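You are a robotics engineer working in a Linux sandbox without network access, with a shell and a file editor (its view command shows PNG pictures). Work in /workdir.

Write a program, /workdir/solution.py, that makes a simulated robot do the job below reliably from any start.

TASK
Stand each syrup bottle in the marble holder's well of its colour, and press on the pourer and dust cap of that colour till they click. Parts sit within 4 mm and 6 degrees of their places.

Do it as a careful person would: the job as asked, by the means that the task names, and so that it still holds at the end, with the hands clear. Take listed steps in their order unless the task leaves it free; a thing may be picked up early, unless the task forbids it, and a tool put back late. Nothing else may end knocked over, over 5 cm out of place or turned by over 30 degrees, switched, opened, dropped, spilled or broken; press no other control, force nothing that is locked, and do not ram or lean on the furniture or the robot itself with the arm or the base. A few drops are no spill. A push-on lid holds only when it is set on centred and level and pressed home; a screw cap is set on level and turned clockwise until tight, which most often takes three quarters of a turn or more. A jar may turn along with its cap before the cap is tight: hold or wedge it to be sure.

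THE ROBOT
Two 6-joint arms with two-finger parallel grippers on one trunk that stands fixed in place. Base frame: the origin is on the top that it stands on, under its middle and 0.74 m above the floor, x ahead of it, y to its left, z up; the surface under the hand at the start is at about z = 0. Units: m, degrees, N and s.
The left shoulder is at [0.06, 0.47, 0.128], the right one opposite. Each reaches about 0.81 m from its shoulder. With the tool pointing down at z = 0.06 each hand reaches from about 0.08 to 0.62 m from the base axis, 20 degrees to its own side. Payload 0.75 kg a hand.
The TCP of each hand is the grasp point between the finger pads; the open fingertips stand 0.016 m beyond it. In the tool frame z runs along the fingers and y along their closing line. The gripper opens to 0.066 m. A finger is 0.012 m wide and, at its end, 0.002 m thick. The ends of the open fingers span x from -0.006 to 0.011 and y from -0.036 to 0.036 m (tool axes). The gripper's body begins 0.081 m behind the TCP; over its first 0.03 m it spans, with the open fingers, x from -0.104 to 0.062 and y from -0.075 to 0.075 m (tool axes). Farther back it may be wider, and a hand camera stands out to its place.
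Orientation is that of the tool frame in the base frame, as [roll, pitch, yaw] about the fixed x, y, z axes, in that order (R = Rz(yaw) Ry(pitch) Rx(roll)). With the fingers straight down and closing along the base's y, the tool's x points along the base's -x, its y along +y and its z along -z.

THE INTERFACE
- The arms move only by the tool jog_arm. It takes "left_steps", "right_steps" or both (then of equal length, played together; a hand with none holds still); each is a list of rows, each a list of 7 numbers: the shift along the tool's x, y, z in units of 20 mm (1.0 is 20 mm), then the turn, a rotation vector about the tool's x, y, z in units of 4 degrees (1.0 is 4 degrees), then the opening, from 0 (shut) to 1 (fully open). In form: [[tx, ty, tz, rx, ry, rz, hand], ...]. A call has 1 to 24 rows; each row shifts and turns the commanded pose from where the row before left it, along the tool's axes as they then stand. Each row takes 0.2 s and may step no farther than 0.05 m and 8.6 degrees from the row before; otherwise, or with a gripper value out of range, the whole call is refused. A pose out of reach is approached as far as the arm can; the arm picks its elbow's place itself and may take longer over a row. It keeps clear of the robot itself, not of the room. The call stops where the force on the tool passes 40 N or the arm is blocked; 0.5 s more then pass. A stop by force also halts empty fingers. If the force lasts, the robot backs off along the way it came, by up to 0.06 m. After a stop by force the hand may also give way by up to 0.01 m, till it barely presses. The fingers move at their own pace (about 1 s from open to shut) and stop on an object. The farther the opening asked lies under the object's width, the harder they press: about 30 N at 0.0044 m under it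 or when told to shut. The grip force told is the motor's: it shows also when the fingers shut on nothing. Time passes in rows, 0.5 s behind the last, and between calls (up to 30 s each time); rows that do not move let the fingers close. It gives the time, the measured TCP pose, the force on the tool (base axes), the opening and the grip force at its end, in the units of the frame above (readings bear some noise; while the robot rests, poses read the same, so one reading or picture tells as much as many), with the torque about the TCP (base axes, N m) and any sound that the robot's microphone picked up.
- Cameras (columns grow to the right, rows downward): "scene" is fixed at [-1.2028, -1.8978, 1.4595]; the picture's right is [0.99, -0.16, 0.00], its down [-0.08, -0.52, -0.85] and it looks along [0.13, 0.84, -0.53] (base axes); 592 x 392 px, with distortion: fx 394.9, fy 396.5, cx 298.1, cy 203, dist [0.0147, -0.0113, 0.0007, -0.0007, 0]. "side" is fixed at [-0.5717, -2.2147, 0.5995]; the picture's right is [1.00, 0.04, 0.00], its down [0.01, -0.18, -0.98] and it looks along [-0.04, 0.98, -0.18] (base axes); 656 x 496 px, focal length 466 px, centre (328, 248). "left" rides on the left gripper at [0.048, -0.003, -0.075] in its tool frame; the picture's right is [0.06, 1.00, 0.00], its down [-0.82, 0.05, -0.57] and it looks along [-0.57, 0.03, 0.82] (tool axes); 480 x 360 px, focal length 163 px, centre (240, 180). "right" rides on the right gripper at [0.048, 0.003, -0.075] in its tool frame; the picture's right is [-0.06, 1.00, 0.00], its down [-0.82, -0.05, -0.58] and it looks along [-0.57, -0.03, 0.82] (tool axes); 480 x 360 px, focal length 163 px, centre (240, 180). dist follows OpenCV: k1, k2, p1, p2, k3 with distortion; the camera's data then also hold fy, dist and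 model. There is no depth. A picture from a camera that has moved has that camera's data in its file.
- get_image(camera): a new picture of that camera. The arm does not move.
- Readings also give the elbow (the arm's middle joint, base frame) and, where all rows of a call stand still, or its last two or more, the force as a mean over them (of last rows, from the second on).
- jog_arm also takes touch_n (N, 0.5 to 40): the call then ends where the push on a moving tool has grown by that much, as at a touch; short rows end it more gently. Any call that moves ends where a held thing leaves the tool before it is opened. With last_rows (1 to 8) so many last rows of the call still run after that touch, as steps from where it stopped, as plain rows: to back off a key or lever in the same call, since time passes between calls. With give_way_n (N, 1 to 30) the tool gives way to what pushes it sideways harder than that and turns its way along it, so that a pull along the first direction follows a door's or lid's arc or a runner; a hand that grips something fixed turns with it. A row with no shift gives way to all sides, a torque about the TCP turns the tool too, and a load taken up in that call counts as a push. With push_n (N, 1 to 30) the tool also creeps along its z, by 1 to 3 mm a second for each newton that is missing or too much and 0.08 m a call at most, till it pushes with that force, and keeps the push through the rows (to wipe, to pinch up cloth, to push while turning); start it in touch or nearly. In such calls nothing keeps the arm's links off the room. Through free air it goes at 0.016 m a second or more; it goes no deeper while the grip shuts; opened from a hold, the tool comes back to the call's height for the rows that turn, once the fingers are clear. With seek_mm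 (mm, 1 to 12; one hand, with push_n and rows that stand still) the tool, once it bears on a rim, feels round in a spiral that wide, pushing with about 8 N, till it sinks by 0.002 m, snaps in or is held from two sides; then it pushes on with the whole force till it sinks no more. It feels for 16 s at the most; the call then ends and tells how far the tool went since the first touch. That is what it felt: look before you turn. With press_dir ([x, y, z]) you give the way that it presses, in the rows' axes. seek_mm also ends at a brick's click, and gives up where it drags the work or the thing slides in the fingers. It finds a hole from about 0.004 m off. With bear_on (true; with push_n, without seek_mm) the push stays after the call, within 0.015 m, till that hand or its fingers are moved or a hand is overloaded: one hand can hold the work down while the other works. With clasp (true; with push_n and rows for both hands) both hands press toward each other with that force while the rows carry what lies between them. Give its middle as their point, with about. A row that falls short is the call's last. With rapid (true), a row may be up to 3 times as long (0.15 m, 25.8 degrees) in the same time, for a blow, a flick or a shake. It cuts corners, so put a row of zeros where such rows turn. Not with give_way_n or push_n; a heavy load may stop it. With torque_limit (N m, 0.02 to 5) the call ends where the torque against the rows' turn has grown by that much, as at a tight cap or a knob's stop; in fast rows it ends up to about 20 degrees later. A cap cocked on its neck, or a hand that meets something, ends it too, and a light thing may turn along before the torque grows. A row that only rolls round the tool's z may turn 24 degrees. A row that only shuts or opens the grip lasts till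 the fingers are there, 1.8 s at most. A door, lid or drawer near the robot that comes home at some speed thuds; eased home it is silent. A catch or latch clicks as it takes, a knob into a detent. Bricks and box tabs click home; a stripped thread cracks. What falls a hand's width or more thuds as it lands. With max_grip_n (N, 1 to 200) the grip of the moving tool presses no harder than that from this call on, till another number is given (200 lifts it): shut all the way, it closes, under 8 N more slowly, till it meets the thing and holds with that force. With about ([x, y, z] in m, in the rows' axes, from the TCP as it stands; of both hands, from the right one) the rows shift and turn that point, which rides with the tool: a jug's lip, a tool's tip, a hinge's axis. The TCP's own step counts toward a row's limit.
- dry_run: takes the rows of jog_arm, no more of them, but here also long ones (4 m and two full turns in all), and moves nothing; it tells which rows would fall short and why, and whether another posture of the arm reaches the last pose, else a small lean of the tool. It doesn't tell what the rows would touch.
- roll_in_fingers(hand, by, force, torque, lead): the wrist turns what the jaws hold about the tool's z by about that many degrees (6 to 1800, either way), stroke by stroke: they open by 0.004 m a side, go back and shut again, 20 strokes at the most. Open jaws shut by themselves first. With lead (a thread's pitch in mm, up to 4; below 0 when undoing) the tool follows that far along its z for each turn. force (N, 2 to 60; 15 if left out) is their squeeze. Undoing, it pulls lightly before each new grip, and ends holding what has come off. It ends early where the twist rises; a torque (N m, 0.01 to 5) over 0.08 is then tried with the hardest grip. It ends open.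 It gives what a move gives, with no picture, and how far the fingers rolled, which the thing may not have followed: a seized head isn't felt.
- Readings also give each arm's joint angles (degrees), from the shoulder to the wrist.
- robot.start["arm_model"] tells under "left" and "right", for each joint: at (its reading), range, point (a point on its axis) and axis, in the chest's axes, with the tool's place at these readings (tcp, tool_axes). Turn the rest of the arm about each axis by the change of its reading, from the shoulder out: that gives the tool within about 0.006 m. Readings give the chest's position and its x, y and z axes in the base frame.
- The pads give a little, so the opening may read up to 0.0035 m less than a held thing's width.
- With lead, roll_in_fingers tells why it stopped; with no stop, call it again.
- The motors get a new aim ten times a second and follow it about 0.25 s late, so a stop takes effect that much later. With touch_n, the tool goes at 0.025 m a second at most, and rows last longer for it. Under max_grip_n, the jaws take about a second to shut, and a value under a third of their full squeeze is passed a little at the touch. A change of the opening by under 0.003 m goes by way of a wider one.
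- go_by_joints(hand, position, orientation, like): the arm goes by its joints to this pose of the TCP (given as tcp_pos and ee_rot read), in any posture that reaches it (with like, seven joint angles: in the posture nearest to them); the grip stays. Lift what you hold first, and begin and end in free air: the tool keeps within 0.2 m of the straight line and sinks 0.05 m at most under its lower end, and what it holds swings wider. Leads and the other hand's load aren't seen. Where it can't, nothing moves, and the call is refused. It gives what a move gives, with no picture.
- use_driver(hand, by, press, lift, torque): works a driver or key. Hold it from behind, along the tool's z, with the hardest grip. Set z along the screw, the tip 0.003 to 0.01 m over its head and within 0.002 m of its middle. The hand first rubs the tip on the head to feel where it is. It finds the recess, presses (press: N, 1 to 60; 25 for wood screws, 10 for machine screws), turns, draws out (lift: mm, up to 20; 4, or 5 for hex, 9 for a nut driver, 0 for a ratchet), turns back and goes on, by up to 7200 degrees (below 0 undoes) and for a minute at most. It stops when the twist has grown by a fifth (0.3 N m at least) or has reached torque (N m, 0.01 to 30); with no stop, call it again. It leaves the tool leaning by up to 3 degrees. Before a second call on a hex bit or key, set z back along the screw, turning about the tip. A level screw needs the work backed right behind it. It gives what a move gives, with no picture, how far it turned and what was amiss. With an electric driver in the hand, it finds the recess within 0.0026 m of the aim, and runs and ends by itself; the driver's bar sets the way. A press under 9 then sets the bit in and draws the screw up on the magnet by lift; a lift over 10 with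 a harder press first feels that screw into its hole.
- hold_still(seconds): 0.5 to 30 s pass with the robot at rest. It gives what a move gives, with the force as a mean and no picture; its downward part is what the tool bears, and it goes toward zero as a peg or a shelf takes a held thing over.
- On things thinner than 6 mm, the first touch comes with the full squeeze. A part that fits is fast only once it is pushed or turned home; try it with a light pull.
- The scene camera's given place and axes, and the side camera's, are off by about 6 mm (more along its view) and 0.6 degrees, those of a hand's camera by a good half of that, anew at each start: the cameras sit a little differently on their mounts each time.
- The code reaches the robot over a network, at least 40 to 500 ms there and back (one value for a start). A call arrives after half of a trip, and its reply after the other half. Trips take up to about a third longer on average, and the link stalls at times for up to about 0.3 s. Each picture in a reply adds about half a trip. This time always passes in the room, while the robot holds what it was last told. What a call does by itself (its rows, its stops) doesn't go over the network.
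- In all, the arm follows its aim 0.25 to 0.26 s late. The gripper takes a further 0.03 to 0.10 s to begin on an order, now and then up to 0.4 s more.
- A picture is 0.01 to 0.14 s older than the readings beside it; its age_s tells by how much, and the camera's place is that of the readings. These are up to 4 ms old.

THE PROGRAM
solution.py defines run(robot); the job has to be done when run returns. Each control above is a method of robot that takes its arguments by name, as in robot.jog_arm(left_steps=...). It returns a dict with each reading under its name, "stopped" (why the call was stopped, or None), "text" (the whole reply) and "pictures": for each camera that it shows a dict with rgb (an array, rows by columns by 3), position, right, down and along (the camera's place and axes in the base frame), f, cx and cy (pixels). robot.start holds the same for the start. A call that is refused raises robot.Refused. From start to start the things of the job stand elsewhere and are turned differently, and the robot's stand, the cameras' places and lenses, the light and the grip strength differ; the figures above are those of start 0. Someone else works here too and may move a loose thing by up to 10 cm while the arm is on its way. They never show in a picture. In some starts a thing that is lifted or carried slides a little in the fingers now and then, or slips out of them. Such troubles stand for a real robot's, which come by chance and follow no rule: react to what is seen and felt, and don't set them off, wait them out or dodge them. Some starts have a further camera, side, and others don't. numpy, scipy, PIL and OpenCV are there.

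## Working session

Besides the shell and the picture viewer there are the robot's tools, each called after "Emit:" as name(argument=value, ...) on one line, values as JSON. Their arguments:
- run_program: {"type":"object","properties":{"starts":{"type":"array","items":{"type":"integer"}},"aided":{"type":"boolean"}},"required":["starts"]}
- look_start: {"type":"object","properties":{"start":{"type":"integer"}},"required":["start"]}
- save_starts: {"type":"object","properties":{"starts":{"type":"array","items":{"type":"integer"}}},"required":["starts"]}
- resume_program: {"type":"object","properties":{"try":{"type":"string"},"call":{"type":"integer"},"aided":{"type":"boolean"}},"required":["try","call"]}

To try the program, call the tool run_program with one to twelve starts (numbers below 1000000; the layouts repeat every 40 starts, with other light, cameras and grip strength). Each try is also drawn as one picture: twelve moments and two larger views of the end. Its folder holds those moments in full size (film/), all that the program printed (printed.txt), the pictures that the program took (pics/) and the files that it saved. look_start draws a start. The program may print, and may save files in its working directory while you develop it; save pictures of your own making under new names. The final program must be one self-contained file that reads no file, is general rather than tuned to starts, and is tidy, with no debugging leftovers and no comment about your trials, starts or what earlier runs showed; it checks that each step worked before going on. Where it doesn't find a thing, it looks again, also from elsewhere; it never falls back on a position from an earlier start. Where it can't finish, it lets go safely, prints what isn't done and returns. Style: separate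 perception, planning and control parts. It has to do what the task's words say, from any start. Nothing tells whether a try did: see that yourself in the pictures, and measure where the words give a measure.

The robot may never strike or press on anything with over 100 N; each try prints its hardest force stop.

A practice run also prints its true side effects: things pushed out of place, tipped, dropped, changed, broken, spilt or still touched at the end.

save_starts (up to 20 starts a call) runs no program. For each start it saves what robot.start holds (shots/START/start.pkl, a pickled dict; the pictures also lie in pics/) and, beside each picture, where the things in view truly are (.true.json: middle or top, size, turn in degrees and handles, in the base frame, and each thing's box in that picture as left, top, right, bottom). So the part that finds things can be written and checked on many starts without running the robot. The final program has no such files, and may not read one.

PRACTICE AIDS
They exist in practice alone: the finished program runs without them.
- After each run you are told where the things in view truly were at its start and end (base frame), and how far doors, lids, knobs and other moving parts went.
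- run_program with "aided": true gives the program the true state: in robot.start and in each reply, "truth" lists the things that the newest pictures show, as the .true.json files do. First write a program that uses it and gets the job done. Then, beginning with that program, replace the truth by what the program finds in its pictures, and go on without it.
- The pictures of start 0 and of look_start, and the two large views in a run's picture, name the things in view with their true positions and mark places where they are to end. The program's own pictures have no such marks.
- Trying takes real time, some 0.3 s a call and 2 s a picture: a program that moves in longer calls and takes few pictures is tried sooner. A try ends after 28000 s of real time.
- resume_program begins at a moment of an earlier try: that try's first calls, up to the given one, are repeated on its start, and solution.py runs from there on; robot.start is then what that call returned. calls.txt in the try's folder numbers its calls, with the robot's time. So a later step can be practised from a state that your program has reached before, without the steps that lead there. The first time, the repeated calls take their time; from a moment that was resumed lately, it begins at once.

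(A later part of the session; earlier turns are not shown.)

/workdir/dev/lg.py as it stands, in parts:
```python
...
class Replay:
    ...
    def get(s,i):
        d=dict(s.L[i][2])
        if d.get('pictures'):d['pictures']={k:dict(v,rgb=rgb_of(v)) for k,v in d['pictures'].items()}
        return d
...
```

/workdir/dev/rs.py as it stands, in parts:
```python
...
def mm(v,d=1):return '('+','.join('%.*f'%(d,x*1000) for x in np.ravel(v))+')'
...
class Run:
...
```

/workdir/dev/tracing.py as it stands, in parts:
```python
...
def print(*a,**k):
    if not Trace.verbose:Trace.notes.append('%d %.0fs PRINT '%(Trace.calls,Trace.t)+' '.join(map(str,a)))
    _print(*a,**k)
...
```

```bash
cd /workdir && cat src/f_control.py src/g_job.py
```

```text
# ======================================================================================
# CONTROL: bringing a soft arm with friction in its joints to where it is wanted
# ======================================================================================

FRICTION = np.array([0.28, 0.6, 0.64, 0.25, 0.23, 0.46]) * DEG  # how far each joint trails its aim
ARM_WEIGHTS = (5.7, 5.7, 1.0)                                   # newtons at the elbow, the wrist and the tool
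EASE_IN = (1, 0.7, 0.45, 0.27, 0.15, 0.07, 0.02, 0)             # the share of the way left, row by row


class Mishap(Exception):
    """A step did not go as planned."""


class Arm:
    """One arm. `q` holds its joint readings and `aim` the joint angles that it was last told."""

    def __init__(self, robot, rig, side):
        self.robot, self.rig, self.side, self.model = robot, rig, side, rig.arms[side]
        self.part = self.grip = None     # the part in the fingers and its pose in the tool frame
        self.opening = FULL_OPENING      # as asked for
        self.way = np.zeros(6)           # which way each joint last turned
        self.trim = np.zeros(6)          # what the model of sag and friction leaves out just here
        self.sounds = []
        self.read(robot.start)
        self.aim = None

    def read(self, reply):
        attitude = Rotation.from_euler("xyz", reply[f"{self.side}_ee_rot"], degrees=True).as_matrix()
        self.q = self.model.joints(pose(reply[f"{self.side}_tcp_pos"], attitude))
        self.width = reply[f"{self.side}_grip_width"]
        if reply.get("heard"):
            self.sounds.append(str(reply["heard"]))

    @property
    def tool(self):
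        return self.rig.tool(self.side, self.q)

    @property
    def held(self):
        return self.part and (self.part.shape, self.grip)

    def look(self):
        picture = self.rig.picture(self.side, self.robot.get_image(camera=self.side)["pictures"][self.side], self.width)
        picture.held = self.held
        return picture

    def aims(self, q, force=0.0):
        """What to tell the joints so that they come to q while the tool bears down with a force."""
        elbow, wrist, tool = lever(self.model, q)
        load = self.part.shape.weight if self.part else 0.0
        torque = ARM_WEIGHTS[0] * elbow + ARM_WEIGHTS[1] * wrist + (ARM_WEIGHTS[2] + load - force) * tool
        return q + COMPLIANCE * torque + self.way * FRICTION + self.trim

    def take_up(self):
        """Tell the arm to stay where it is, so that its aim is known again."""
        self.way, self.trim = np.zeros(6), np.zeros(6)
        self.aim = self.aims(self.q)
        tool = self.model.tool(self.aim)
        self.read(self.robot.go_by_joints(
            hand=self.side, position=tool[:3, 3].tolist(),
            orientation=Rotation.from_matrix(tool[:3, :3]).as_euler("xyz", degrees=True).tolist()))

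    def send(self, aims):
        """Play one row for each aim."""
        tools = self.model.tool(np.vstack([self.aim, aims]))
        steps = [inverse(a) @ b for a, b in zip(tools, tools[1:])]
        rows = [[*(step[:3, 3] / 0.02).tolist(), *(rotation_vector(step[:3, :3]) / (4 * DEG)).tolist(),
                 self.opening / FULL_OPENING] for step in steps]
        for first in range(0, len(rows), 24):
            reply = self.robot.jog_arm(**{f"{self.side}_steps": rows[first:first + 24]})
            self.read(reply)
            if reply["stopped"]:
                self.aim = self.q if "now the measured one" in reply["stopped"] else None
                raise Mishap(f"the {self.side} arm was stopped: {reply['stopped']}")
        self.aim = aims[-1]

    def paced(self, aims, stride):
        """Evenly spaced aims along a path from the present aim, eased at both ends."""
        aims = np.vstack([self.aim, aims])
        if len(aims) < 9:
            aims = np.vstack([np.linspace(a, b, 9)[:-1] for a, b in zip(aims, aims[1:])] + [aims[-1]])
        tools = self.model.tool(aims)
        steps = np.array([difference(b, a) for a, b in zip(tools, tools[1:])])
        effort = np.max([norm(steps[:, :3]) / stride, norm(steps[:, 3:]) / (7 * DEG),
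                         abs(np.diff(aims, axis=0)).max(axis=1) / (6 * DEG)], axis=0)
        effort = np.r_[0, np.cumsum(effort + 1e-9)]
        pace = np.r_[0.5, np.ones(max(0, int(np.ceil(effort[-1] - 1)))), 0.5]
        marks = np.cumsum(pace) / pace.sum() * effort[-1]
        return np.array([np.interp(marks, effort, joint) for joint in aims.T]).T

    def follow(self, leg):
        """Go along a path of joint readings through free air."""
        if self.aim is None:
            self.take_up()
        turned = leg[-1] - leg[max(0, len(leg) - 4)]
        self.way, self.trim = np.clip(turned / (0.2 * DEG), -1, 1), np.zeros(6)
        self.send(self.paced(self.aims(leg[1:]), 0.02 if self.part else 0.035))
        if abs(self.q - leg[-1]).max() > 4 * DEG:
            self.aim = None
            raise Mishap(f"the {self.side} arm fell short")

    def glide(self, tool, force=0.0, stride=0.008):
        """Go on to a nearby pose, keeping the trim."""
        if self.aim is None:
            self.take_up()
        goal = self.rig.joints(self.side, tool)
        if self.model.slack(goal) < -8 * DEG:
            raise Mishap(f"the {self.side} arm cannot reach that far")
        if not force:
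            turned = self.rig.joints(self.side, shifted(tool, 0.03 * UP * np.sign(tool[2, 3] - self.tool[2, 3]))) - goal
            self.way = np.where(abs(turned) > 0.1 * DEG, np.sign(turned), self.way)
        here = pose(np.r_[tool[:2, 3], self.tool[2, 3]], tool[:3, :3])
        path = self.rig.joints(self.side, shifted(here, np.outer([0.25, 0.5, 0.75, 1], (tool - here)[:3, 3])))
        aims = self.paced(self.aims(path, force), stride)
        self.send(np.vstack([aims, aims[-1]]))

    def settle(self, tool, tolerance=0.0007):
        """Come to rest at a pose from above, each joint turning the way that it will turn farther down.

        Friction then holds every joint back by the same amount each time, which the trim makes up for.
        """
        goal = self.rig.joints(self.side, tool)
        onward = self.rig.joints(self.side, shifted(tool, -0.025 * UP)) - goal
        if not self.model.slack(goal) > -8 * DEG or np.isnan(onward).any():
            raise Mishap(f"the {self.side} arm cannot reach that far")
        self.way = np.where(abs(onward) > 0.1 * DEG, np.sign(onward), 1.0)
        back = -self.way * np.maximum(abs(onward), 2 * FRICTION + 0.5 * DEG)
        for gain in (1.0, 0.6, 0.5, 0.4, 0.4, 0.4):
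            aim = self.aims(goal)
            self.send(np.vstack([self.paced([aim + back], 0.02), aim + np.outer(EASE_IN, back)]))
            miss = difference(self.tool, tool)
            if norm(miss[:2]) < tolerance and abs(miss[2]) < 0.0015 and norm(miss[3:]) < 0.5 * DEG:
                return
            self.trim = self.trim + gain * np.clip(goal - self.q, -2 * DEG, 2 * DEG)
        if norm(miss[:3]) > 0.004:
            raise Mishap(f"the {self.side} arm does not come to its place")

    def lower(self, tool, force):
        """Go straight down toward a pose without pressing much harder than a force. Gives the height left."""
        give = force * (COMPLIANCE * lever(self.model, self.q)[2] ** 2).sum()
        while True:
            left = self.tool[2, 3] - tool[2, 3]
            self.glide(shifted(tool, UP * max(0.0, left - give)), stride=0.004)
            if left < give or self.tool[2, 3] - tool[2, 3] > left - 0.3 * give:
                return self.tool[2, 3] - tool[2, 3]

    def bear(self, tool, force):
        """Bear straight down, over a pose, on whatever stops the tool. Gives the height left."""
        goal = self.rig.joints(self.side, shifted(tool, UP * (self.tool[2, 3] - tool[2, 3])))
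        aims = self.paced([self.aims(goal, force)], 0.006)
        self.send(np.vstack([aims, aims[-1]]))
        return self.tool[2, 3] - tool[2, 3]

    def set_fingers(self, opening):
        if self.aim is None:
            self.take_up()
        self.opening = float(np.clip(opening, 0, FULL_OPENING))
        self.send([self.aim])

    def let_go(self, opening):
        """Take the load off the fingers, then open them."""
        if self.aim is not None:
            self.part, self.way = None, np.zeros(6)
            self.send(self.paced([self.aims(self.q)], 0.01))
        self.part = None
        self.set_fingers(opening)

    def rise(self, height):
        """Go straight up."""
        tool = self.tool
        while height > 0.01 and self.model.slack(self.rig.joints(self.side, shifted(tool, height * UP))) < -2 * DEG:
            height -= 0.01
        self.glide(shifted(tool, height * UP), stride=0.012)


# ======================================================================================
# THE JOB
# ======================================================================================

# Postures that together show the whole table: see Planner.overlook.
SURVEY = ((5, 0.36, 0.28), (-30, 0.22, 0.28, -5), (40, 0.22, 0.28, -5), (105, 0.2, 0.28, -5),
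          (70, 0.38, 0.28, 0, 20), (52, 0.47, 0.26, 10, -25), (28, 0.40, 0.28, 5, 10))
ATTEMPTS = 8  # for each part


class Job:
    def __init__(self, robot):
        self.rig, self.scene = Rig(robot.start), Scene()
        self.arms = {side: Arm(robot, self.rig, side) for side in SIDES}
        self.planner = Planner(self.scene, self.rig)
        self.attempts = {part: 0 for part in self.scene.parts}

    # ---- getting about ----

    def travel(self, arm, goal):
        """Take an arm to a posture by a clear route, with the other arm at rest."""
        self.rest(self.arms[other_side(arm.side)])
        self.steer(arm, goal)

    def rest(self, arm):
        if abs(arm.q - self.planner.rest[arm.side]).max() > 5 * DEG:
            self.steer(arm, self.planner.rest[arm.side])

    def steer(self, arm, goal):
        reach = self.planner.reach(arm.side, arm.width, arm.held)
        legs = reach.route(arm.q, goal) or reach.detour(arm.q, goal)
        if legs is None:
            raise Mishap(f"the {arm.side} arm has no clear way")
        for leg in legs:
            arm.follow(leg)

    # ---- finding things ----

    def tour(self, arm, postures):
        """Pictures from those of the postures that the arm has a clear way to."""
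        pictures = []
        for posture in postures:
            try:
                self.travel(arm, posture)
            except Mishap as mishap:
                print(f"A view is left out: {mishap}.")
            else:
                pictures.append(arm.look())
        return pictures

    def first_look(self):
        """Pictures of the whole table, taken from high enough to need no route."""
        pictures = []
        for arm in self.arms.values():
            arm.follow(np.linspace(arm.q, self.planner.rest[arm.side], 9))
        for arm in self.arms.values():
            for view in SURVEY:
                arm.follow(np.linspace(arm.q, self.planner.overlook(arm.side, *view), 9))
                pictures.append(arm.look())
            arm.follow(np.linspace(arm.q, self.planner.rest[arm.side], 9))
        return pictures

    def learn_holder(self, pictures):
        for picture in pictures:
            fit = sight_holder(picture)
            if fit:
                if not self.rig.holders:
                    self.rig.place_holder(fit.pose)
                self.rig.add(picture, fit)
        if not self.rig.holders:
            raise Mishap("the holder is not to be seen")
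        self.rig.solve()
        self.scene.holder = self.rig.holder

    def get_bearings(self):
        """Calibrate both arms on their fingers and on the holder, and find everything."""
        pictures = self.first_look()
        for side in SIDES:
            fingers = Picture.brightest([picture for picture in pictures if picture.side == side])
            fit = sight_fingers(fingers)
            if fit:
                self.rig.add(fingers, fit, of_holder=False)
        self.rig.solve()
        self.learn_holder(pictures)
        self.scene.map_table(pictures)
        for arm in self.arms.values():
            seen = [picture.joints for picture in pictures if picture.side == arm.side]
            more = self.tour(arm, self.planner.viewpoints(arm.side, carry(self.scene.holder, UP * HOLDER_SIZE[2]), 6, seen[-3:]))
            self.learn_holder(more)
            pictures += more
        self.scene.map_table(pictures)
        self.scene.find(self.scene.parts, pictures)

    def look_round(self):
        """Look over the whole table again and find what is missing or has moved."""
        pictures = []
        for arm in self.arms.values():
            arm.set_fingers(FULL_OPENING)
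            pictures += self.tour(arm, [self.planner.overlook(arm.side, *view) for view in SURVEY])
        self.scene.map_table(pictures)
        self.scene.find([part for part in self.scene.parts
                         if not part.done and not self.scene.confirms(part, pictures)], pictures)

    # ---- taking a part ----

    def approach(self, arm, part, grasp):
        """Bring the open fingers round a part, looking at it on the way down."""
        def realign(fit):
            if fit is None or fit.quality < 0.45:
                part.pose = None
                raise Mishap(f"the {part} is not where it was")
            hold = UP * part.shape.hold
            shift = carry(fit.pose, hold) - carry(part.pose, hold)
            part.pose = fit.pose
            return shifted(grasp, shift)

        arm.set_fingers(part.shape.width + FINGER_ROOM)
        self.travel(arm, self.rig.joints(arm.side, lookout(grasp)))
        pictures = [arm.look()]
        grasp = realign(self.scene.recognise(part, pictures[0]))
        for _ in range(3):
            arm.settle(shifted(grasp, HOVER * UP), 0.001)
            pictures.insert(0, arm.look())
            grasp = realign(self.scene.recognise(part, pictures[0]) and self.scene.measure(
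                part, [pictures[0], pictures[-1]], part.pose, 0.004, 0.002))
            if norm((arm.tool - grasp)[:2, 3]) < 0.0015:
                break
        if arm.lower(grasp, 6.0) > 0.004:
            raise Mishap(f"the fingers do not get down to the {part}")

    def take(self, arm, part, grasp):
        self.approach(arm, part, grasp)
        arm.set_fingers(0)
        if abs(arm.width - part.shape.width) > 0.003:
            raise Mishap(f"the fingers did not shut on the {part} as they should")
        grip = inverse(arm.tool) @ part.pose
        grip = shifted(grip, -carry(grip, UP * part.shape.hold) * [0, 1, 0])
        arm.grip = sight_gripped(arm.look(), part, grip)
        arm.part, part.pose = part, None
        arm.rise(0.025)
        self.watch(arm)

    def watch(self, arm):
        """A new picture, in which the part in the fingers is checked."""
        picture = arm.look()
        grip = follow_held(picture, arm.part, arm.grip) if arm.width > arm.part.shape.width - 0.015 else None
        if grip is None:
            raise Mishap(f"the {arm.part} has left the fingers")
        arm.grip = grip
        picture.held = arm.held
        return picture

    # ---- putting it in its place ----

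    def sight_home(self, part, pictures):
        """Where the pictures, newest first, show a part's place to be."""
        if part.base is None:
            fit = self.scene.measure_holder(pictures)
            if fit.quality < 0.5:
                raise Mishap("the holder is not where it was")
            return shifted(fit.pose, fit.pose[:3, :3] @ (well_middle(part.colour) - UP * WELL_DEPTH))
        fit = self.scene.measure(part.base, pictures, part.base.pose, 0.003, 0.0015, (4, 3, 2, 1.5))
        if fit.quality < 0.4:
            raise Mishap(f"the {part.base} is not where it was")
        return pose(carry(fit.pose, UP * part.base.shape.height) + UP * (part.shape.seat - part.base.shape.height))

    def line_up(self, arm, tool, goal, hover, final, offset=np.zeros(3)):
        """Steady the held part over its place, correcting by new pictures. Gives the tool's pose down there."""
        pictures = [self.watch(arm)]
        for _ in range(5):
            if final:
                goal = self.sight_home(arm.part, pictures[:1] + pictures[1:][-1:])
            tool = aligned(tool, arm.grip, shifted(goal, offset))
            foot = carry(arm.tool, arm.grip[:3, 3])
            if len(pictures) > 1 and norm((foot - goal[:3, 3] - offset)[:2]) < (0.001 if final else 0.003):
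                break
            arm.settle(shifted(tool, hover * UP))
            pictures.insert(0, self.watch(arm))
        return tool, goal

    def carry_to(self, arm, goal, final):
        """Bring the held part to the lookout over a goal. Gives the tool's pose for setting it there."""
        tools, costs = self.planner.settings(arm.side, arm.part, inverse(arm.grip)[None], goal, final)
        if not np.isfinite(costs[0]):
            raise Mishap(f"the {arm.part} cannot be set there as it is held")
        self.travel(arm, self.rig.joints(arm.side, lookout(tools[0])))
        return tools[0]

    def release(self, arm):
        part = arm.part
        part.pose = arm.tool @ arm.grip
        arm.let_go(part.shape.width + FINGER_ROOM)
        arm.rise(0.06)

    def set_down(self, arm, goal):
        """Stand the held part on the table."""
        part = arm.part
        tool, goal = self.line_up(arm, self.carry_to(arm, goal, False), goal, 0.015, False)
        arm.lower(shifted(tool, -0.006 * UP), 3.0)
        self.release(arm)
        part.pose = pose(part.pose[:3, 3] * [1, 1, 0])

    def insert(self, arm, tool):
        """Push the held part home. Gives False if it does not get past the rim."""
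        shape = arm.part.shape
        arm.sounds.clear()
        left = arm.lower(tool, 4.0)
        if left > shape.travel - 0.004:
            left = arm.bear(tool, 6.0)
        if left > shape.travel - 0.004:
            return False
        for force in (4, 8, 12) if shape is BOTTLE else (6, 10, 14, 18, 22, 26):
            if "snap" in "".join(arm.sounds) or left < -0.004:
                break
            left = arm.bear(tool, force)
            if shape is BOTTLE and left < 0.004:
                break
        if left > 0.006 or shape is not BOTTLE and "snap" not in "".join(arm.sounds):
            arm.bear(tool, 0.0)
            return False
        return True

    def put_home(self, arm):
        part = arm.part
        tool = self.carry_to(arm, self.scene.home(part), True)
        ahead, aside = unit(tool[:3, 0] * [1, 1, 0]), unit(tool[:3, 1] * [1, 1, 0])
        for offset in (0 * ahead, 0 * ahead, 0.002 * ahead, -0.002 * ahead, 0.002 * aside, -0.002 * aside):
            tool, goal = self.line_up(arm, tool, None, part.shape.travel + 0.012, True, offset)
            if self.insert(arm, tool):
                break
            print(f"The {part} did not go in; lining it up again.")
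            arm.rise(0.07)
        else:
            raise Mishap(f"the {part} does not go in")
        self.release(arm)
        part.pose = self.scene.home(part)
        arm.look()
        part.done = True

    # ---- the whole ----

    def recover(self, arm):
        """Get the hand free and clear after a mishap."""
        if arm.part and arm.width > arm.part.shape.width - 0.004:
            arm.rise(0.04)
            for spot in self.planner.spots(arm.part, arm.tool[:3, 3], arm.side, arm.side):
                try:
                    return self.set_down(arm, spot)
                except Mishap as mishap:
                    print(f"Not set down: {mishap}.")
        if arm.part:
            arm.part.pose, arm.part = None, None
        for _ in range(3):
            try:
                if arm.width > 0.003:
                    arm.let_go(max(arm.opening, arm.width + 0.02) if not arm.opening else arm.opening)
                return arm.rise(0.06)
            except Mishap as mishap:
                print(f"While drawing back, {mishap}.")

    def next_move(self):
        """The easiest move among the parts whose turn it is, with its part; or None."""
        for shape in SHAPES:
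            due = [part for part in self.scene.parts if part.shape is shape and not part.done
                   and (part.base is None or part.base.done) and self.attempts[part] < ATTEMPTS]
            if any(part.pose is None for part in due):
                self.look_round()
            moves = [(self.planner.plan(part), part) for part in due if part.pose is not None]
            if any(move for move, _ in moves):
                return min(((move, part) for move, part in moves if move), key=lambda m: m[0].cost)
        return None

    def work(self):
        while step := self.next_move():
            move, part = step
            arm = self.arms[move.side]
            self.attempts[part] += 1
            try:
                self.take(arm, part, move.grasp)
                if move.final:
                    self.put_home(arm)
                else:
                    self.set_down(arm, move.goal)
            except Mishap as mishap:
                print(f"Trying again: {mishap}.")
                self.recover(arm)

    def finish(self):
        for arm in self.arms.values():
            self.rest(arm)
        left = [str(part) for part in self.scene.parts if not part.done]
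        print("Not done: " + ", ".join(left) + "." if left else "All parts are in their places.")


def run(robot):
    job = Job(robot)
    try:
        job.get_bearings()
        job.work()
    except (Mishap, robot.Refused) as trouble:
        print(f"Giving up: {trouble}.")
    job.finish()
```

```bash
cd /workdir && for f in tracing ctx lg rs held resnap ovl core util sub; do echo "#### $f"; cat dev/$f.py; done; cat dev/mk.sh; ls runs
```

```text
#### tracing


# ---------------- dev tracing (not part of the final program) ----------------
import sys,pickle,time,traceback,copy
NAME=dict(red='blood orange',yellow='lemon',green='mint',purple='blackcurrant')
def tname(p):return NAME[p.colour]+' syrup bottle' if p.shape is BOTTLE else str(p)
class Trace:
    log=[];snaps=[];truth={};job=None;calls=0;notes=[];t=0;verbose=False;cpu=0
def note(*a):
    s='%d %.0fs '%(Trace.calls,Trace.t)+' '.join(str(x) for x in a);Trace.notes.append(s)
    if Trace.verbose:print(s)
def mm(v,d=1):return '('+','.join('%.*f'%(d,x*1000) for x in np.ravel(v))+')'
def dg(v,d=1):return '('+','.join('%.*f'%(d,x/DEG) for x in np.ravel(v))+')'
class Tap:
    def __init__(s,robot):
        s.r=robot;s.start=robot.start;s.Refused=robot.Refused;s.keep('start',{},robot.start)
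    def keep(s,name,kw,r):
        d=dict(r)
        if d.get('pictures'):d['pictures']={k:dict(v,rgb=cv2.imencode('.png',v['rgb'])[1].tobytes()) for k,v in d['pictures'].items() if k in SIDES}
        Trace.log.append((name,kw,d));Trace.t=r.get('t',Trace.t)
        for t in r.get('truth',[]):
            o=Trace.truth.get(t['name']);j=Trace.job
            if o and j and norm(np.array(o['centre'])-t['centre'])>.006 and not any(a.part and tname(a.part)==t['name'] for a in j.arms.values()):
                note('TRUTH moved',t['name'],o['centre'],t['centre'],t['tilt'])
            Trace.truth[t['name']]=t
        if r.get('heard'):note('heard',r['heard'])
        if r.get('stopped'):note('STOPPED',r['stopped'])
    def __getattr__(s,name):
        def call(**kw):
            try:r=getattr(s.r,name)(**kw)
            except s.Refused as e:
                Trace.log.append((name,kw,{'refused':str(e)}));note('REFUSED',name,e);raise
            Trace.calls+=1;s.keep(name,kw,r);return r
        return call
def off():
    h=Trace.truth.get('marble bottle holder');j=Trace.job
    return np.r_[j.rig.holder[:2,3]-h['centre'][:2],0] if h and j.rig.holders else np.zeros(3)
def err(part,at):
    t=Trace.truth.get(tname(part))
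    return '' if t is None or at is None else 'e'+mm(carry(at,UP*part.shape.height/2)-off()-t['centre'],0)
def rel(part):
    a=Trace.truth.get(tname(part))
    if not a:return ''
    if part.base is None:
        h=Trace.truth['marble bottle holder'];b=carry(pose(np.r_[h['centre'][:2],0],turn(2,h['yaw']*DEG)),well_middle(part.colour)-UP*WELL_DEPTH)
    else:b=np.array(Trace.truth[tname(part.base)]['centre'])+UP*(part.shape.seat-part.base.shape.height/2)
    return 'TRUE'+mm(np.array(a['centre'])-UP*part.shape.height/2-b,0)+' tilt %s'%a['tilt']
def spy(owner,name,after=None,before=None):
    f=getattr(owner,name) if owner else globals()[name]
    def g(*a,**k):
        b=before(*a,**k) if before else None
        r=f(*a,**k)
        if after:after(r,b,*a,**k)
        return r
    setattr(owner,name,g) if owner else globals().__setitem__(name,g)
def fq(f):return 'None' if f is None else 'q%.2f/%d'%(f.quality,f.expected)
def gs(part,g):return 'hold'+mm(carry(g,UP*part.shape.hold))+' ax'+dg([np.arctan2(g[0,2],-g[2,2]),np.arcsin(g[1,2])])
_print=print
def print(*a,**k):
    if not Trace.verbose:Trace.notes.append('%d %.0fs PRINT '%(Trace.calls,Trace.t)+' '.join(map(str,a)))
    _print(*a,**k)
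spy(Job,'get_bearings',lambda r,b,j:note('bearings',len(j.rig.sightings),'off',mm(off()),*['%s%s:%s%s'%(p.colour[0],p.shape.name[0],'NONE' if p.pose is None else err(p,p.pose),'L' if p.pose is not None and lean(p.pose)>.5 else '') for p in j.scene.parts]))
spy(Job,'look_round',lambda r,b,j:note('round',*['%s%s:%s%s'%(p.colour[0],p.shape.name[0],'NONE' if p.pose is None else err(p,p.pose),'L' if p.pose is not None and lean(p.pose)>.5 else '') for p in j.scene.parts if not p.done]))
spy(Job,'take',before=lambda j,arm,part,g:note('== take',part,arm.side,'at',mm(g[:3,3],0),'slope %.0f'%(np.arccos(-g[2,2])/DEG)))
spy(Job,'carry_to',lambda r,b,j,arm,goal,final:note('carried','final' if final else 'relay',mm(r[:3,3],0),'slope %.0f'%(np.arccos(-r[2,2])/DEG),'q',dg(j.rig.joints(arm.side,r),0)))
spy(Scene,'recognise',lambda r,b,s,part,p:note(' recognise',part,fq(r),err(part,r and r.pose)))
spy(Scene,'measure',lambda r,b,s,part,P,guess,*a,**k:(len(a)>1) and note(' measure',part,len(P),fq(r),'d'+mm((r.pose-guess)[:3,3]),err(part,r.pose)))
spy(Scene,'measure_holder',lambda r,b,s,P:note(' holder',len(P),fq(r),'d'+mm((r.pose-s.holder)[:3,3]),dg(difference(r.pose,s.holder)[3:])))
spy(None,'sight_gripped',lambda r,b,p,part,g:note(' gripped',gs(part,g),'->',gs(part,r),'w %.1f'%(p.opening*1000),err(part,p.tool@r)))
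spy(None,'follow_held',lambda r,b,p,part,g:note(' held',r is not None and gs(part,r),fq(r is not None and sight_held(p,part,r,[1e-5]*6,reaches=(1.5,)) or None),'w %.1f'%(p.opening*1000),err(part,None if r is None else p.tool@r)))
spy(Arm,'settle',lambda r,b,a,t,*x:note(' settled in',Trace.calls-b,mm((a.tool-t)[:3,3])),lambda *a:Trace.calls)
spy(Arm,'lower',lambda r,b,a,t,f:note(' lowered in',Trace.calls-b,mm((a.tool-t)[:3,3]),rel(a.part) if a.part else ''),lambda *a:Trace.calls)
spy(Arm,'bear',lambda r,b,a,t,f:note(' bear',f,mm((a.tool-t)[:3,3]),rel(a.part) if a.part else ''))
spy(Job,'insert',before=lambda j,a,t:note(' over',rel(a.part)))
spy(Job,'release',lambda r,b,j,a:note(' released',rel(b)),lambda j,a:a.part)
def tt(part):
    t=Trace.truth.get(tname(part));return 'T%s'%t['tilt'] if t else ''
spy(Job,'watch',lambda r,b,j,a:Trace.notes.append(Trace.notes.pop()+' lean %.0f '%(lean(r.tool@a.grip)/DEG)+tt(a.part)))
def state(r,b,a):
    j=Trace.job;f=sys._getframe(2)
    Trace.snaps.append(dict(i=len(Trace.log)-1,side=a.side,opening=a.width,part=a.part and str(a.part),grip=a.grip,by=f.f_code.co_name,by2=f.f_back.f_code.co_name,
        about=str(f.f_locals.get('part')),poses={str(p):p.pose for p in j.scene.parts},done=[str(p) for p in j.scene.parts if p.done],errors={h:j.rig.errors[h].copy() for h in SIDES},holder=j.scene.holder,stand=j.scene.stand,leaflet=j.scene.leaflet,off=off()))
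spy(Arm,'look',state)
spy(Job,'__init__',lambda r,b,j,robot:setattr(Trace,'job',j))
_run=run
def run(robot):
    t0=time.process_time()
    try:_run(Tap(robot))
    except Exception:_print(traceback.format_exc()[-700:]);Trace.notes.append(traceback.format_exc())
    finally:
        pickle.dump(Trace.log,open('log.pkl','wb'));pickle.dump(Trace.snaps,open('snaps.pkl','wb'));open('notes.txt','w').write('\n'.join(Trace.notes)+'\n')
        Trace.notes=Trace.notes;_print('calls',Trace.calls,'t %.0f cpu %.0f'%(Trace.t,time.process_time()-t0))
#### ctx
import sys,re
run=sys.argv[1];b=int(sys.argv[2]) if len(sys.argv)>2 else 6;mx=int(sys.argv[3]) if len(sys.argv)>3 else 3
L=open(f'/workdir/runs/{run}/notes.txt').read().split('\n')
hits=[i for i,l in enumerate(L) if re.search('PRINT (?!All)|TRUTH moved|STOPPED',l)][:mx];last=-1
print('#####',run)
for i in hits:
    take=max([k for k in range(i) if '== take' in L[k]],default=0)
    if take>last and take<i-b:print(L[take])
    for k in range(max(last+1,i-b),i+1):print(re.sub(r' \d+s ',' ',L[k],count=1)[:175])
    last=i
#### lg
from core import *
def getlog(run):
    L=pickle.load(open(glob.glob(f'/workdir/runs/{run}/log.pkl')[0],'rb'))
    return L
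def rgb_of(v): return cv2.imdecode(np.frombuffer(v['rgb'],np.uint8),1) if isinstance(v['rgb'],bytes) else v['rgb']
def show(L,idx,crop=(20,300,100,380),scale=1.3,cols=4,g=1.3):
    out=[]
    for i in idx:
        v=list(L[i][2]['pictures'].values())[0];a=np.clip((rgb_of(v)[...,::-1]/255.)**(1/g)*255,0,255).astype(np.uint8)[crop[0]:crop[1],crop[2]:crop[3]].copy()
        cv2.putText(a,str(i),(3,14),0,.5,(255,255,255));out.append(a)
    sheet(out,cols,scale=scale)
class Replay:
    class Refused(Exception):pass
    class End(BaseException):pass
    def __init__(s,L,stop=10**9):
        s.L=L;s.i=0;s.stop=stop;s.start=s.get(0)
    def get(s,i):
        d=dict(s.L[i][2])
        if d.get('pictures'):d['pictures']={k:dict(v,rgb=rgb_of(v)) for k,v in d['pictures'].items()}
        return d
    def __getattr__(s,name):
        def call(**kw):
            s.i+=1
            if s.i>=min(len(s.L),s.stop) or s.L[s.i][0]!=name:raise s.End(s.i,name)
            if 'refused' in s.L[s.i][2]:raise s.Refused(s.L[s.i][2]['refused'])
            return s.get(s.i)
        return call
#### rs
from lg import *
NAME=dict(red='blood orange',yellow='lemon',green='mint',purple='blackcurrant')
def tname(p):return NAME[p.colour]+' syrup bottle' if p.shape is BOTTLE else str(p)
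def mm(v,d=1):return '('+','.join('%.*f'%(d,x*1000) for x in np.ravel(v))+')'
def dg(v,d=1):return '('+','.join('%.*f'%(d,x/DEG) for x in np.ravel(v))+')'
class Run:
    def __init__(s,name):
        s.name=name;s.L=getlog(name);s.S=pickle.load(open(f'/workdir/runs/{name}/snaps.pkl','rb'));s.rig=Rig(Replay(s.L).start);s.rig.errors=s.S[-1]['errors'];s.off=s.S[-1]['off']
        s.by={x['i']:x for x in s.S};s.T=[];T={}
        for n,k,r in s.L:
            T=dict(T);T.update({t['name']:t for t in r.get('truth',[])});s.T.append(T)
    def scene(s,i):
        x=s.by[i];S=Scene();S.holder,S.stand,S.leaflet=x['holder'],x['stand'],x['leaflet']
        for p in S.parts:p.pose=x['poses'][str(p)];p.done=str(p) in x['done']
        return S,{str(p):p for p in S.parts}
    def pic(s,i):
        x=s.by[i];v=s.L[i][2]['pictures'][x['side']];p=s.rig.picture(x['side'],dict(v,rgb=rgb_of(v)),x['opening'])
        if x['part']:p.held=(s.scene(i)[1][x['part']].shape,x['grip'])
        return p
    def true(s,i,part):
        t=s.T[i].get(tname(part));return (None,None) if t is None else (np.array(t['centre'])+s.off,t['tilt'])
    def fresh(s,i,part): return any(t['name']==tname(part) for t in s.L[i][2].get('truth',[]))
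    def episodes(s):
        out=[]
        for x in s.S:
            if x['by']=='take':out.append([x])
            elif x['by']=='watch':out[-1].append(x)
        return out
def runs(pat): return [Run(d.split('/')[-2]) for d in sorted(glob.glob(f'/workdir/runs/{pat}/snaps.pkl'))]
#### held
from rs import *
def dataset(pat):
    D=[]
    for R in runs(pat):
        for ep in R.episodes():
            part=R.scene(ep[0]['i'])[1][ep[0]['about']];at=ep[0]['poses'][str(part)]
            if len(ep)<2 or ep[1]['opening']<.005:continue
            p0=R.pic(ep[0]['i']);g=inverse(p0.tool)@at;g=shifted(g,-carry(g,UP*part.shape.hold)*[0,1,0])
            D.append((R.name[4:]+':%d'%ep[0]['i'],part,g,[R.pic(x['i']) for x in ep[:4]]))
    return D
if __name__=='__main__':
  D=dataset('014*');res={s:[] for s in SHAPES}
  for name,part,g,P in D:
    g0=sight_gripped(P[0],part,g);sh=part.shape
    for p in P[1:3]:
        swing=np.cross([0,1,0],-sh.hold*g0[:3,2]);down=unit(-p.tool[2,:3]*[1,0,1])
        ways=np.array([np.r_[.003*down,0,0,0],2*DEG*np.r_[swing,0,1,0],1*DEG*np.r_[np.cross([1,0,0],-sh.hold*g0[:3,2]),1,0,0]]);C=ways.T@ways+np.diag([.0003,.0003,.0003,.1*DEG,.1*DEG,.1*DEG])**2
        f=sight_held(p,part,g0,C);k=sight_held(p,part,g0,[1e-5]*6,reaches=(2,));d=(carry(f.pose,UP*sh.hold)-carry(g0,UP*sh.hold));foot=f.pose[:3,3]-g0[:3,3];ahead=np.cross(down,[0,1,0])
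        res[sh].append([d@down*1000,d@ahead*1000,foot@ahead*1000,foot[1]*1000,difference(f.pose,g0)[4]/DEG,f.quality,k.quality,f.quality-k.quality])
        v=res[sh][-1]
        if abs(v[0])>1.5 or abs(v[2])>1.5 or v[5]<.55:print(name,part,np.round(v,2))
  for sh,v in res.items():print(sh.name,len(v));print(np.percentile(v,[0,5,50,95,100],axis=0))
#### resnap
import sys,os,shutil
from lg import *
for run in sys.argv[1:]:
    src=open(f'/workdir/runs/{run}/solution.py').read().split('# ---------------- dev tracing')[0]+open('/workdir/dev/tracing.py').read()
    import types;m=types.ModuleType('m');sys.modules['m']=m;exec(compile(src,'m','exec'),m.__dict__);m._print=lambda *a,**k:None
    d=f'/tmp/rs_{run}';os.makedirs(d,exist_ok=True);os.chdir(d);L=getlog(run)
    try:m.run(Replay(L))
    except Replay.End as e:print('diverged',e)
    shutil.copy('snaps.pkl',f'/workdir/runs/{run}/snaps.pkl') if os.access(f'/workdir/runs/{run}',os.W_OK) else shutil.copy('snaps.pkl',f'/workdir/dev/snaps_{run}.pkl')
    print(run,m.Trace.calls,len(L),flush=True);os.chdir('/tmp');shutil.rmtree(d)
#### ovl
from core import *
def overlay(view,part,at,size=150,zoom=2.4,label=''):
    p,cam,hid=view;rel=inverse(cam)@at;o=outline_of(part)(inverse(rel)[:3,3]);seen=carry(rel,o.points);px=p.pixels(seen)
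    c=p.pixels(carry(rel,UP*part.shape.height*.55));h=size/2
    M=np.array([[zoom,0,-(c[0]-h*.75)*zoom],[0,zoom,-(c[1]-h)*zoom]]);a=cv2.warpAffine(bgr(p,1.5),M,(int(size*zoom*.75),int(size*zoom)),flags=cv2.INTER_CUBIC)
    vis=p.sample(cv2.dilate(hid,np.ones((5,5))),px,1)==0
    pl=np.cross(seen,o.tangent@rel[:3,:3].T);pl*=np.sign((pl*(o.outward@rel[:3,:3].T)).sum(1))[:,None];n=unit(pl[:,:2])
    m,ok=find_edges(p,px,n,o,1.5)
    for q,v,k,e in zip(px@M[:,:2].T+M[:,2],vis,ok,m):
        if v:cv2.circle(a,tuple((q*16).astype(int)),14,(0,255,255) if k and abs(e)<.7 else (255,0,255),-1,cv2.LINE_AA,4)
    cv2.putText(a,label,(3,14),0,.45,(255,255,255));g=vis&ok
    return a,o.where(g),(m*seen[:,2]/p.focal*1000)[g]
#### core
import glob,sys
def source(pats='abcdefgh'):
    return ''.join(open(f).read() for f in sorted(glob.glob('/workdir/src/*.py')) if f.split('/')[-1][0] in pats)
open('/workdir/dev/_all.py','w').write(source())
from _all import *
import pickle
from util import load,pics,sheet,img
def start_of(s): return pickle.load(open(f'/workdir/shots/{s}/start.pkl','rb'))
def bgr(p,g=1): return np.clip((p.rgb[...,::-1]/255.)**(1/g)*255,0,255).astype(np.uint8).copy()
PAL=np.array([[0,0,0],[0,0,255],[0,255,255],[0,200,0],[200,0,160],[70,100,140],[230,230,230],[60,60,60]],np.uint8)
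#### util
import pickle,numpy as np,cv2,glob
def load(run):
    return pickle.load(open(glob.glob(f'/workdir/runs/{run}*/log.pkl')[0],'rb'))
def pics(L): return [d for d in L if d.get('pictures') and d['tag']!='start']
def img(d): return cv2.cvtColor(list(d['pictures'].values())[0]['rgb'],cv2.COLOR_RGB2BGR)
def sheet(ims,cols,path='/workdir/dev/v.png',scale=1):
    ims=[cv2.resize(i,None,fx=scale,fy=scale,interpolation=cv2.INTER_CUBIC if scale>1 else cv2.INTER_AREA) if scale!=1 else i for i in ims]
    h=max(i.shape[0] for i in ims);w=max(i.shape[1] for i in ims)
    ims=[cv2.copyMakeBorder(i,0,h-i.shape[0],0,w-i.shape[1],0) for i in ims]
    while len(ims)%cols: ims.append(np.zeros_like(ims[0]))
    cv2.imwrite(path,np.vstack([np.hstack(ims[i:i+cols]) for i in range(0,len(ims),cols)]))
from scipy.spatial.transform import Rotation as Rot
np.set_printoptions(precision=2,suppress=True,linewidth=160)
def camof(d):
    c=list(d['pictures'].values())[0]
    U,_,V=np.linalg.svd(np.array([c['right'],c['down'],c['along']]).T)
    return np.array(c['position']),U@V,c['f']
def proj(cam,X):
    p,R,f=cam; Y=(np.asarray(X)-p)@R
    return np.stack([Y[...,0]/Y[...,2]*f+239.5,Y[...,1]/Y[...,2]*f+179.5],-1)
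#### sub
def sub(p,a,b):
    p='/workdir/src/'+p;s=open(p).read();assert s.count(a)==1,(p,a,s.count(a));open(p,'w').write(s.replace(a,b))
def between(p,a,b,new):
    p='/workdir/src/'+p;s=open(p).read();assert s.count(a)==1,(p,a,s.count(a));i=s.index(a);j=s.index(b,i) if b else len(s);open(p,'w').write(s[:i]+new+s[j:])
#!/bin/bash
cd /workdir; cat src/*.py > solution.py; [ "$1" = final ] || cat dev/tracing.py >> solution.py; python -c "import solution"; rm -rf __pycache__
002_start1
004_start0
005_start0
006_start0
006_start29
006_start3
007_start3
008_start3
009_start3
010_start3
011_start3
012_start14
012_start19
012_start28
012_start4
012_start6
012_start7
013_start0
013_start5
014_start0
014_start1
014_start10
014_start11
014_start12
014_start2
014_start3
014_start4
014_start6
014_start7
014_start8
014_start9
```

```bash
cd /workdir && for s in 3 10 11 7; do grep -n "PRINT\|STOPPED\|REFUSED" runs/014_start$s/notes.txt | cut -c1-200 | head -24; echo; done
```

```text
242:505 991s PRINT Trying again: the right arm fell short.
253:529 1038s PRINT Trying again: the red dust cap has left the fingers.
270:560 1094s PRINT Trying again: the red dust cap has left the fingers.
287:593 1155s PRINT Trying again: the red dust cap has left the fingers.
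304:627 1218s PRINT Trying again: the red dust cap has left the fingers.
321:659 1278s PRINT Trying again: the red dust cap has left the fingers.
338:691 1335s PRINT Trying again: the red dust cap has left the fingers.
345:706 1364s PRINT Not done: red dust cap.

114:271 534s PRINT Trying again: the left arm fell short.
115:273 536s PRINT While drawing back, the left arm cannot reach that far.
116:275 538s PRINT While drawing back, the left arm cannot reach that far.
117:277 541s PRINT While drawing back, the left arm cannot reach that far.
119:278 542s PRINT Trying again: the left arm has no clear way.
120:280 546s PRINT While drawing back, the left arm cannot reach that far.
121:282 548s PRINT While drawing back, the left arm cannot reach that far.
122:284 550s PRINT While drawing back, the left arm cannot reach that far.
124:285 552s PRINT Trying again: the left arm has no clear way.
125:287 555s PRINT While drawing back, the left arm cannot reach that far.
126:289 558s PRINT While drawing back, the left arm cannot reach that far.
127:291 560s PRINT While drawing back, the left arm cannot reach that far.
129:292 561s PRINT Trying again: the left arm has no clear way.
130:294 564s PRINT While drawing back, the left arm cannot reach that far.
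131:296 567s PRINT While drawing back, the left arm cannot reach that far.
132:298 569s PRINT While drawing back, the left arm cannot reach that far.
134:299 571s PRINT Trying again: the left arm has no clear way.
135:301 574s PRINT While drawing back, the left arm cannot reach that far.
136:303 576s PRINT While drawing back, the left arm cannot reach that far.
137:305 578s PRINT While drawing back, the left arm cannot reach that far.
139:306 580s PRINT Trying again: the left arm has no clear way.
140:308 583s PRINT While drawing back, the left arm cannot reach that far.
141:310 585s PRINT While drawing back, the left arm cannot reach that far.
142:312 588s PRINT While drawing back, the left arm cannot reach that far.

29:119 272s STOPPED stopped in row 1 (left hand): the held thing left the tool; the commanded pose is now the measured one
30:119 272s PRINT Trying again: the left arm was stopped: stopped in row 1 (left hand): the held thing left the tool; the commanded pose is now the measured one.
85:243 515s PRINT Trying again: the left arm fell short.
278:561 1190s PRINT All parts are in their places.

76:193 336s PRINT The purple bottle did not go in; lining it up again.
85:206 362s PRINT The purple bottle did not go in; lining it up again.
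144:302 511s PRINT Trying again: the right arm does not come to its place.
187:374 633s PRINT The purple pourer did not go in; lining it up again.
240:446 738s PRINT The green dust cap did not go in; lining it up again.
291:521 864s PRINT The red dust cap did not go in; lining it up again.
303:539 900s PRINT All parts are in their places.
```

```bash
cd /workdir && cat > dev/short.py <<'E'
import sys
from rs import *
R=Run(sys.argv[1]);L=R.L
for i in range(int(sys.argv[2]),int(sys.argv[3])):
    n,k,r=L[i]
    if n=='get_image':print(i,n,k);continue
    side='left' if 'left_steps' in k or k.get('hand')=='left' else 'right'
    if 'refused' in r:print(i,n,r);continue
    rows=k.get(side+'_steps',[])
    print(i,n,side,len(rows),'t%.1f'%r['t'],mm(r[side+'_tcp_pos'],0),np.round(r[side+'_joint angles']),'F',np.round(r[side+'_wrist_force']),'w%.1f'%(r[side+'_grip_width']*1000),r['stopped'],r.get('heard',''))
    if len(sys.argv)>4 and i==int(sys.argv[4]):print(r['text'])
E
grep -n "fell short" runs/014_start*/notes.txt | head -20
```

```text
runs/014_start10/notes.txt:114:271 534s PRINT Trying again: the left arm fell short.
runs/014_start11/notes.txt:85:243 515s PRINT Trying again: the left arm fell short.
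runs/014_start3/notes.txt:242:505 991s PRINT Trying again: the right arm fell short.
```

```bash
cd /workdir/dev && sed -n 108,115p ../runs/014_start10/notes.txt | cut -c1-200; python short.py 014_start10 264 275 271; echo; sed -n 80,86p ../runs/014_start11/notes.txt| cut -c1-200; python short.py 014_start11 238 247; echo; sed -n 236,243p ../runs/014_start3/notes.txt| cut -c1-200;python short.py 014_start3 499 509
```

```text
262 519s  lowered in 4 (0.8,0.3,1.0) TRUE(0,0,1) tilt 0
263 521s  bear 6 (0.6,0.4,0.9) TRUE(0,0,1) tilt 0
264 522s heard snap
264 522s  bear 10 (0.5,0.5,0.2) TRUE(0,0,-1) tilt 0
267 528s  released TRUE(0,0,-1) tilt 0
268 528s == take yellow pourer left at (412,-21,33) slope 18
271 534s PRINT Trying again: the left arm fell short.
273 536s PRINT While drawing back, the left arm cannot reach that far.
264 jog_arm left 4 t522.3 (311,33,154) [ 60.  23.   0.  72.  -0.  75. -13.] F [-0. -1. 14.] w25.5 None snap
265 jog_arm left 4 t524.1 (311,34,154) [ 60.  23.   0.  72.  -0.  76. -13.] F [-1.  3. -4.] w25.5 None 
266 jog_arm left 1 t525.5 (312,33,155) [ 60.  23.   0.  72.  -0.  75. -13.] F [-1. -0.  0.] w51.5 None 
267 jog_arm left 7 t527.8 (312,34,216) [ 60.  23.   0.  60.  -0.  87. -12.] F [-3.  7. -4.] w51.5 None 
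268 get_image {'camera': 'left'}
269 jog_arm left 1 t529.9 (312,34,217) [ 60.  23.   0.  60.  -0.  87. -12.] F [-3.  6. -3.] w51.5 None 
270 jog_arm left 3 t531.6 (313,34,256) [ 60.  25.   0.  50.  -1.  95. -12.] F [-4.  7. -4.] w51.5 None 
271 jog_arm left 6 t533.7 (395,4,256) [ 54.  42.   0.  20.  -0. 100.  -7.] F [-6.  6. -4.] w51.5 None 
t: 533.7
left_tcp_pos: [0.3951, 0.0037, 0.2563]
left_ee_rot: [177.5, 17.7, 118.5]
left_wrist_force: [-5.8, 6.5, -3.5]
left_moment: [0.0, -0.08, -0.07]
left_grip_width: 0.0515
left_finger_force: 0.2
left_joint angles: [54.4, 42.5, 0.0, 20.2, -0.4, 99.5, -6.9]
left_elbow: [0.2031, 0.2691, 0.309]
right_tcp_pos: [0.3057, -0.4714, 0.3003]
right_ee_rot: [-179.6, -0.1, 179.1]
right_wrist_force: [0.5, -0.8, -0.3]
right_moment: [-0.03, -0.01, 0.02]
right_grip_width: 0.066
right_finger_force: 0.1
right_joint angles: [0.0, -19.8, 0.0, 96.4, -0.4, 103.6, 0.7]
right_elbow: [0.015, -0.47, 0.4298]
left joints allow a turn about the tool's z of: [160.0, -180.0]
chest position: [0.0001, -0.0002, 0.1281]
chest axes: [[1.0, 0.0, 0.0], [0.0, 1.0, 0.0], [0.0, 0.0, 1.0]]
272 go_by_joints left 0 t534.9 (395,4,257) [ 54.  43.   0.  20.  -0. 100.  -7.] F [-2.  3. -2.] w51.5 None 
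273 jog_arm left 1 t535.9 (395,4,257) [ 54.  43.   0.  20.  -0. 100.  -7.] F [-3.  3. -3.] w51.5 None 
274 jog_arm left 2 t537.2 (395,4,257) [ 54.  43.   0.  20.  -0. 100.  -7.] F [-2.  2. -3.] w51.5 None 

235 499s  recognise green bottle q1.00/53 e(4,-4,5)
235 499s  measure green bottle 2 q0.97/112 d(0.6,0.7,3.6) e(4,-4,5)
238 506s  lowered in 3 (0.0,1.4,0.8) 
240 508s  gripped hold(4.5,0.0,8.8) ax(-44.0,-1.4) -> hold(3.5,-0.0,7.8) ax(-44.1,-0.7) w 24.3 e(6,-3,6)
242 511s  held hold(-0.4,-0.9,12.2) ax(-34.9,-1.1) q0.72/39 w 23.5 e(5,-4,4) lean 83 T79
243 515s PRINT Trying again: the left arm fell short.
246 522s carried relay (433,605,125) slope 35 q (23,-7,127,-12,28,22)
238 jog_arm left 5 t506.5 (477,585,23) [-29.  44.   0.  73.  31.  97.  45.] F [1. 0. 2.] w50.4 None 
239 jog_arm left 1 t508.0 (476,585,21) [-29.  45.   0.  73.  31.  97.  45.] F [ 0. -1.  3.] w24.3 None 
240 get_image {'camera': 'left'}
241 jog_arm left 6 t510.9 (479,584,45) [-29.  43.   0.  71.  32. 100.  47.] F [ 0.  0. -6.] w23.5 None 
242 get_image {'camera': 'left'}
243 jog_arm left 13 t515.3 (471,582,250) [-30.  33.   0.  49.  41. 126.  68.] F [-0. -0. -7.] w23.5 None 
244 go_by_joints left 0 t516.4 (471,581,252) [-30.  33.   0.  49.  41. 126.  68.] F [ 1.  1. -2.] w23.5 None 
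245 jog_arm left 3 t517.8 (471,580,252) [-30.  33.   0.  49.  42. 126.  69.] F [-2. -1. -5.] w23.5 None 
246 jog_arm left 18 t522.4 (405,601,205) [-23. -18.   0. 119.   6.  46. -16.] F [ 6.  1. -1.] w23.5 None 

496 976s  settled in 2 (0.2,0.5,-0.1)
497 976s  held hold(3.8,0.4,21.2) ax(22.7,-0.8) q0.72/29 w 14.1 e(-1,-4,-12) lean 4 T19
500 982s  lowered in 3 (-2.2,0.2,0.2) TRUE(-157,-177,-156) tilt 23
502 985s TRUTH moved red dust cap [0.145, -0.001, 0.019] [0.145, -0.007, 0.014] 0
503 987s  released TRUE(-157,-184,-162) tilt 0
503 987s == take red dust cap left at (138,-8,25) slope 0
505 991s PRINT Trying again: the right arm fell short.
508 996s == take red dust cap left at (138,-8,25) slope 0
499 jog_arm right 5 t980.6 (139,10,32) [80. 49.  0. 53.  1. 99.  2.] F [-1. -4.  0.] w14.1 None 
500 jog_arm right 4 t982.2 (139,13,30) [80. 49.  0. 53.  1. 98.  2.] F [1. 1. 2.] w14.1 None 
501 jog_arm right 2 t983.4 (139,12,28) [80. 49.  0. 53.  1. 98.  2.] F [-0. -3.  0.] w14.1 None 
502 jog_arm right 1 t984.8 (139,13,28) [80. 49.  0. 53.  1. 98.  2.] F [ 2.  8. -0.] w40.0 None 
503 jog_arm right 8 t987.2 (139,10,86) [ 80.  46.   0.  48.   1. 107.   1.] F [-1. -2. -4.] w40.0 None 
504 jog_arm left 1 t989.1 (304,471,302) [ -0. -20.   0.  96.  -0. 104.  -1.] F [-1.  0. -2.] w40.3 None 
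505 jog_arm right 6 t991.3 (141,6,176) [ 80.  47.   0.  28.   0. 125.   0.] F [ -3. -12.  -4.] w40.0 None 
506 jog_arm left 2 t992.5 (303,471,302) [ -0. -20.   0.  96.  -0. 105.  -1.] F [-2. -0. -3.] w40.3 None 
507 jog_arm left 1 t993.5 (303,471,302) [ -0. -20.   0.  96.  -0. 105.  -1.] F [-2.  1. -4.] w40.3 None 
508 jog_arm left 8 t996.0 (304,470,363) [  0. -15.   0.  80.  -0. 117.  -1.] F [-2. -0. -5.] w40.3 None 
```

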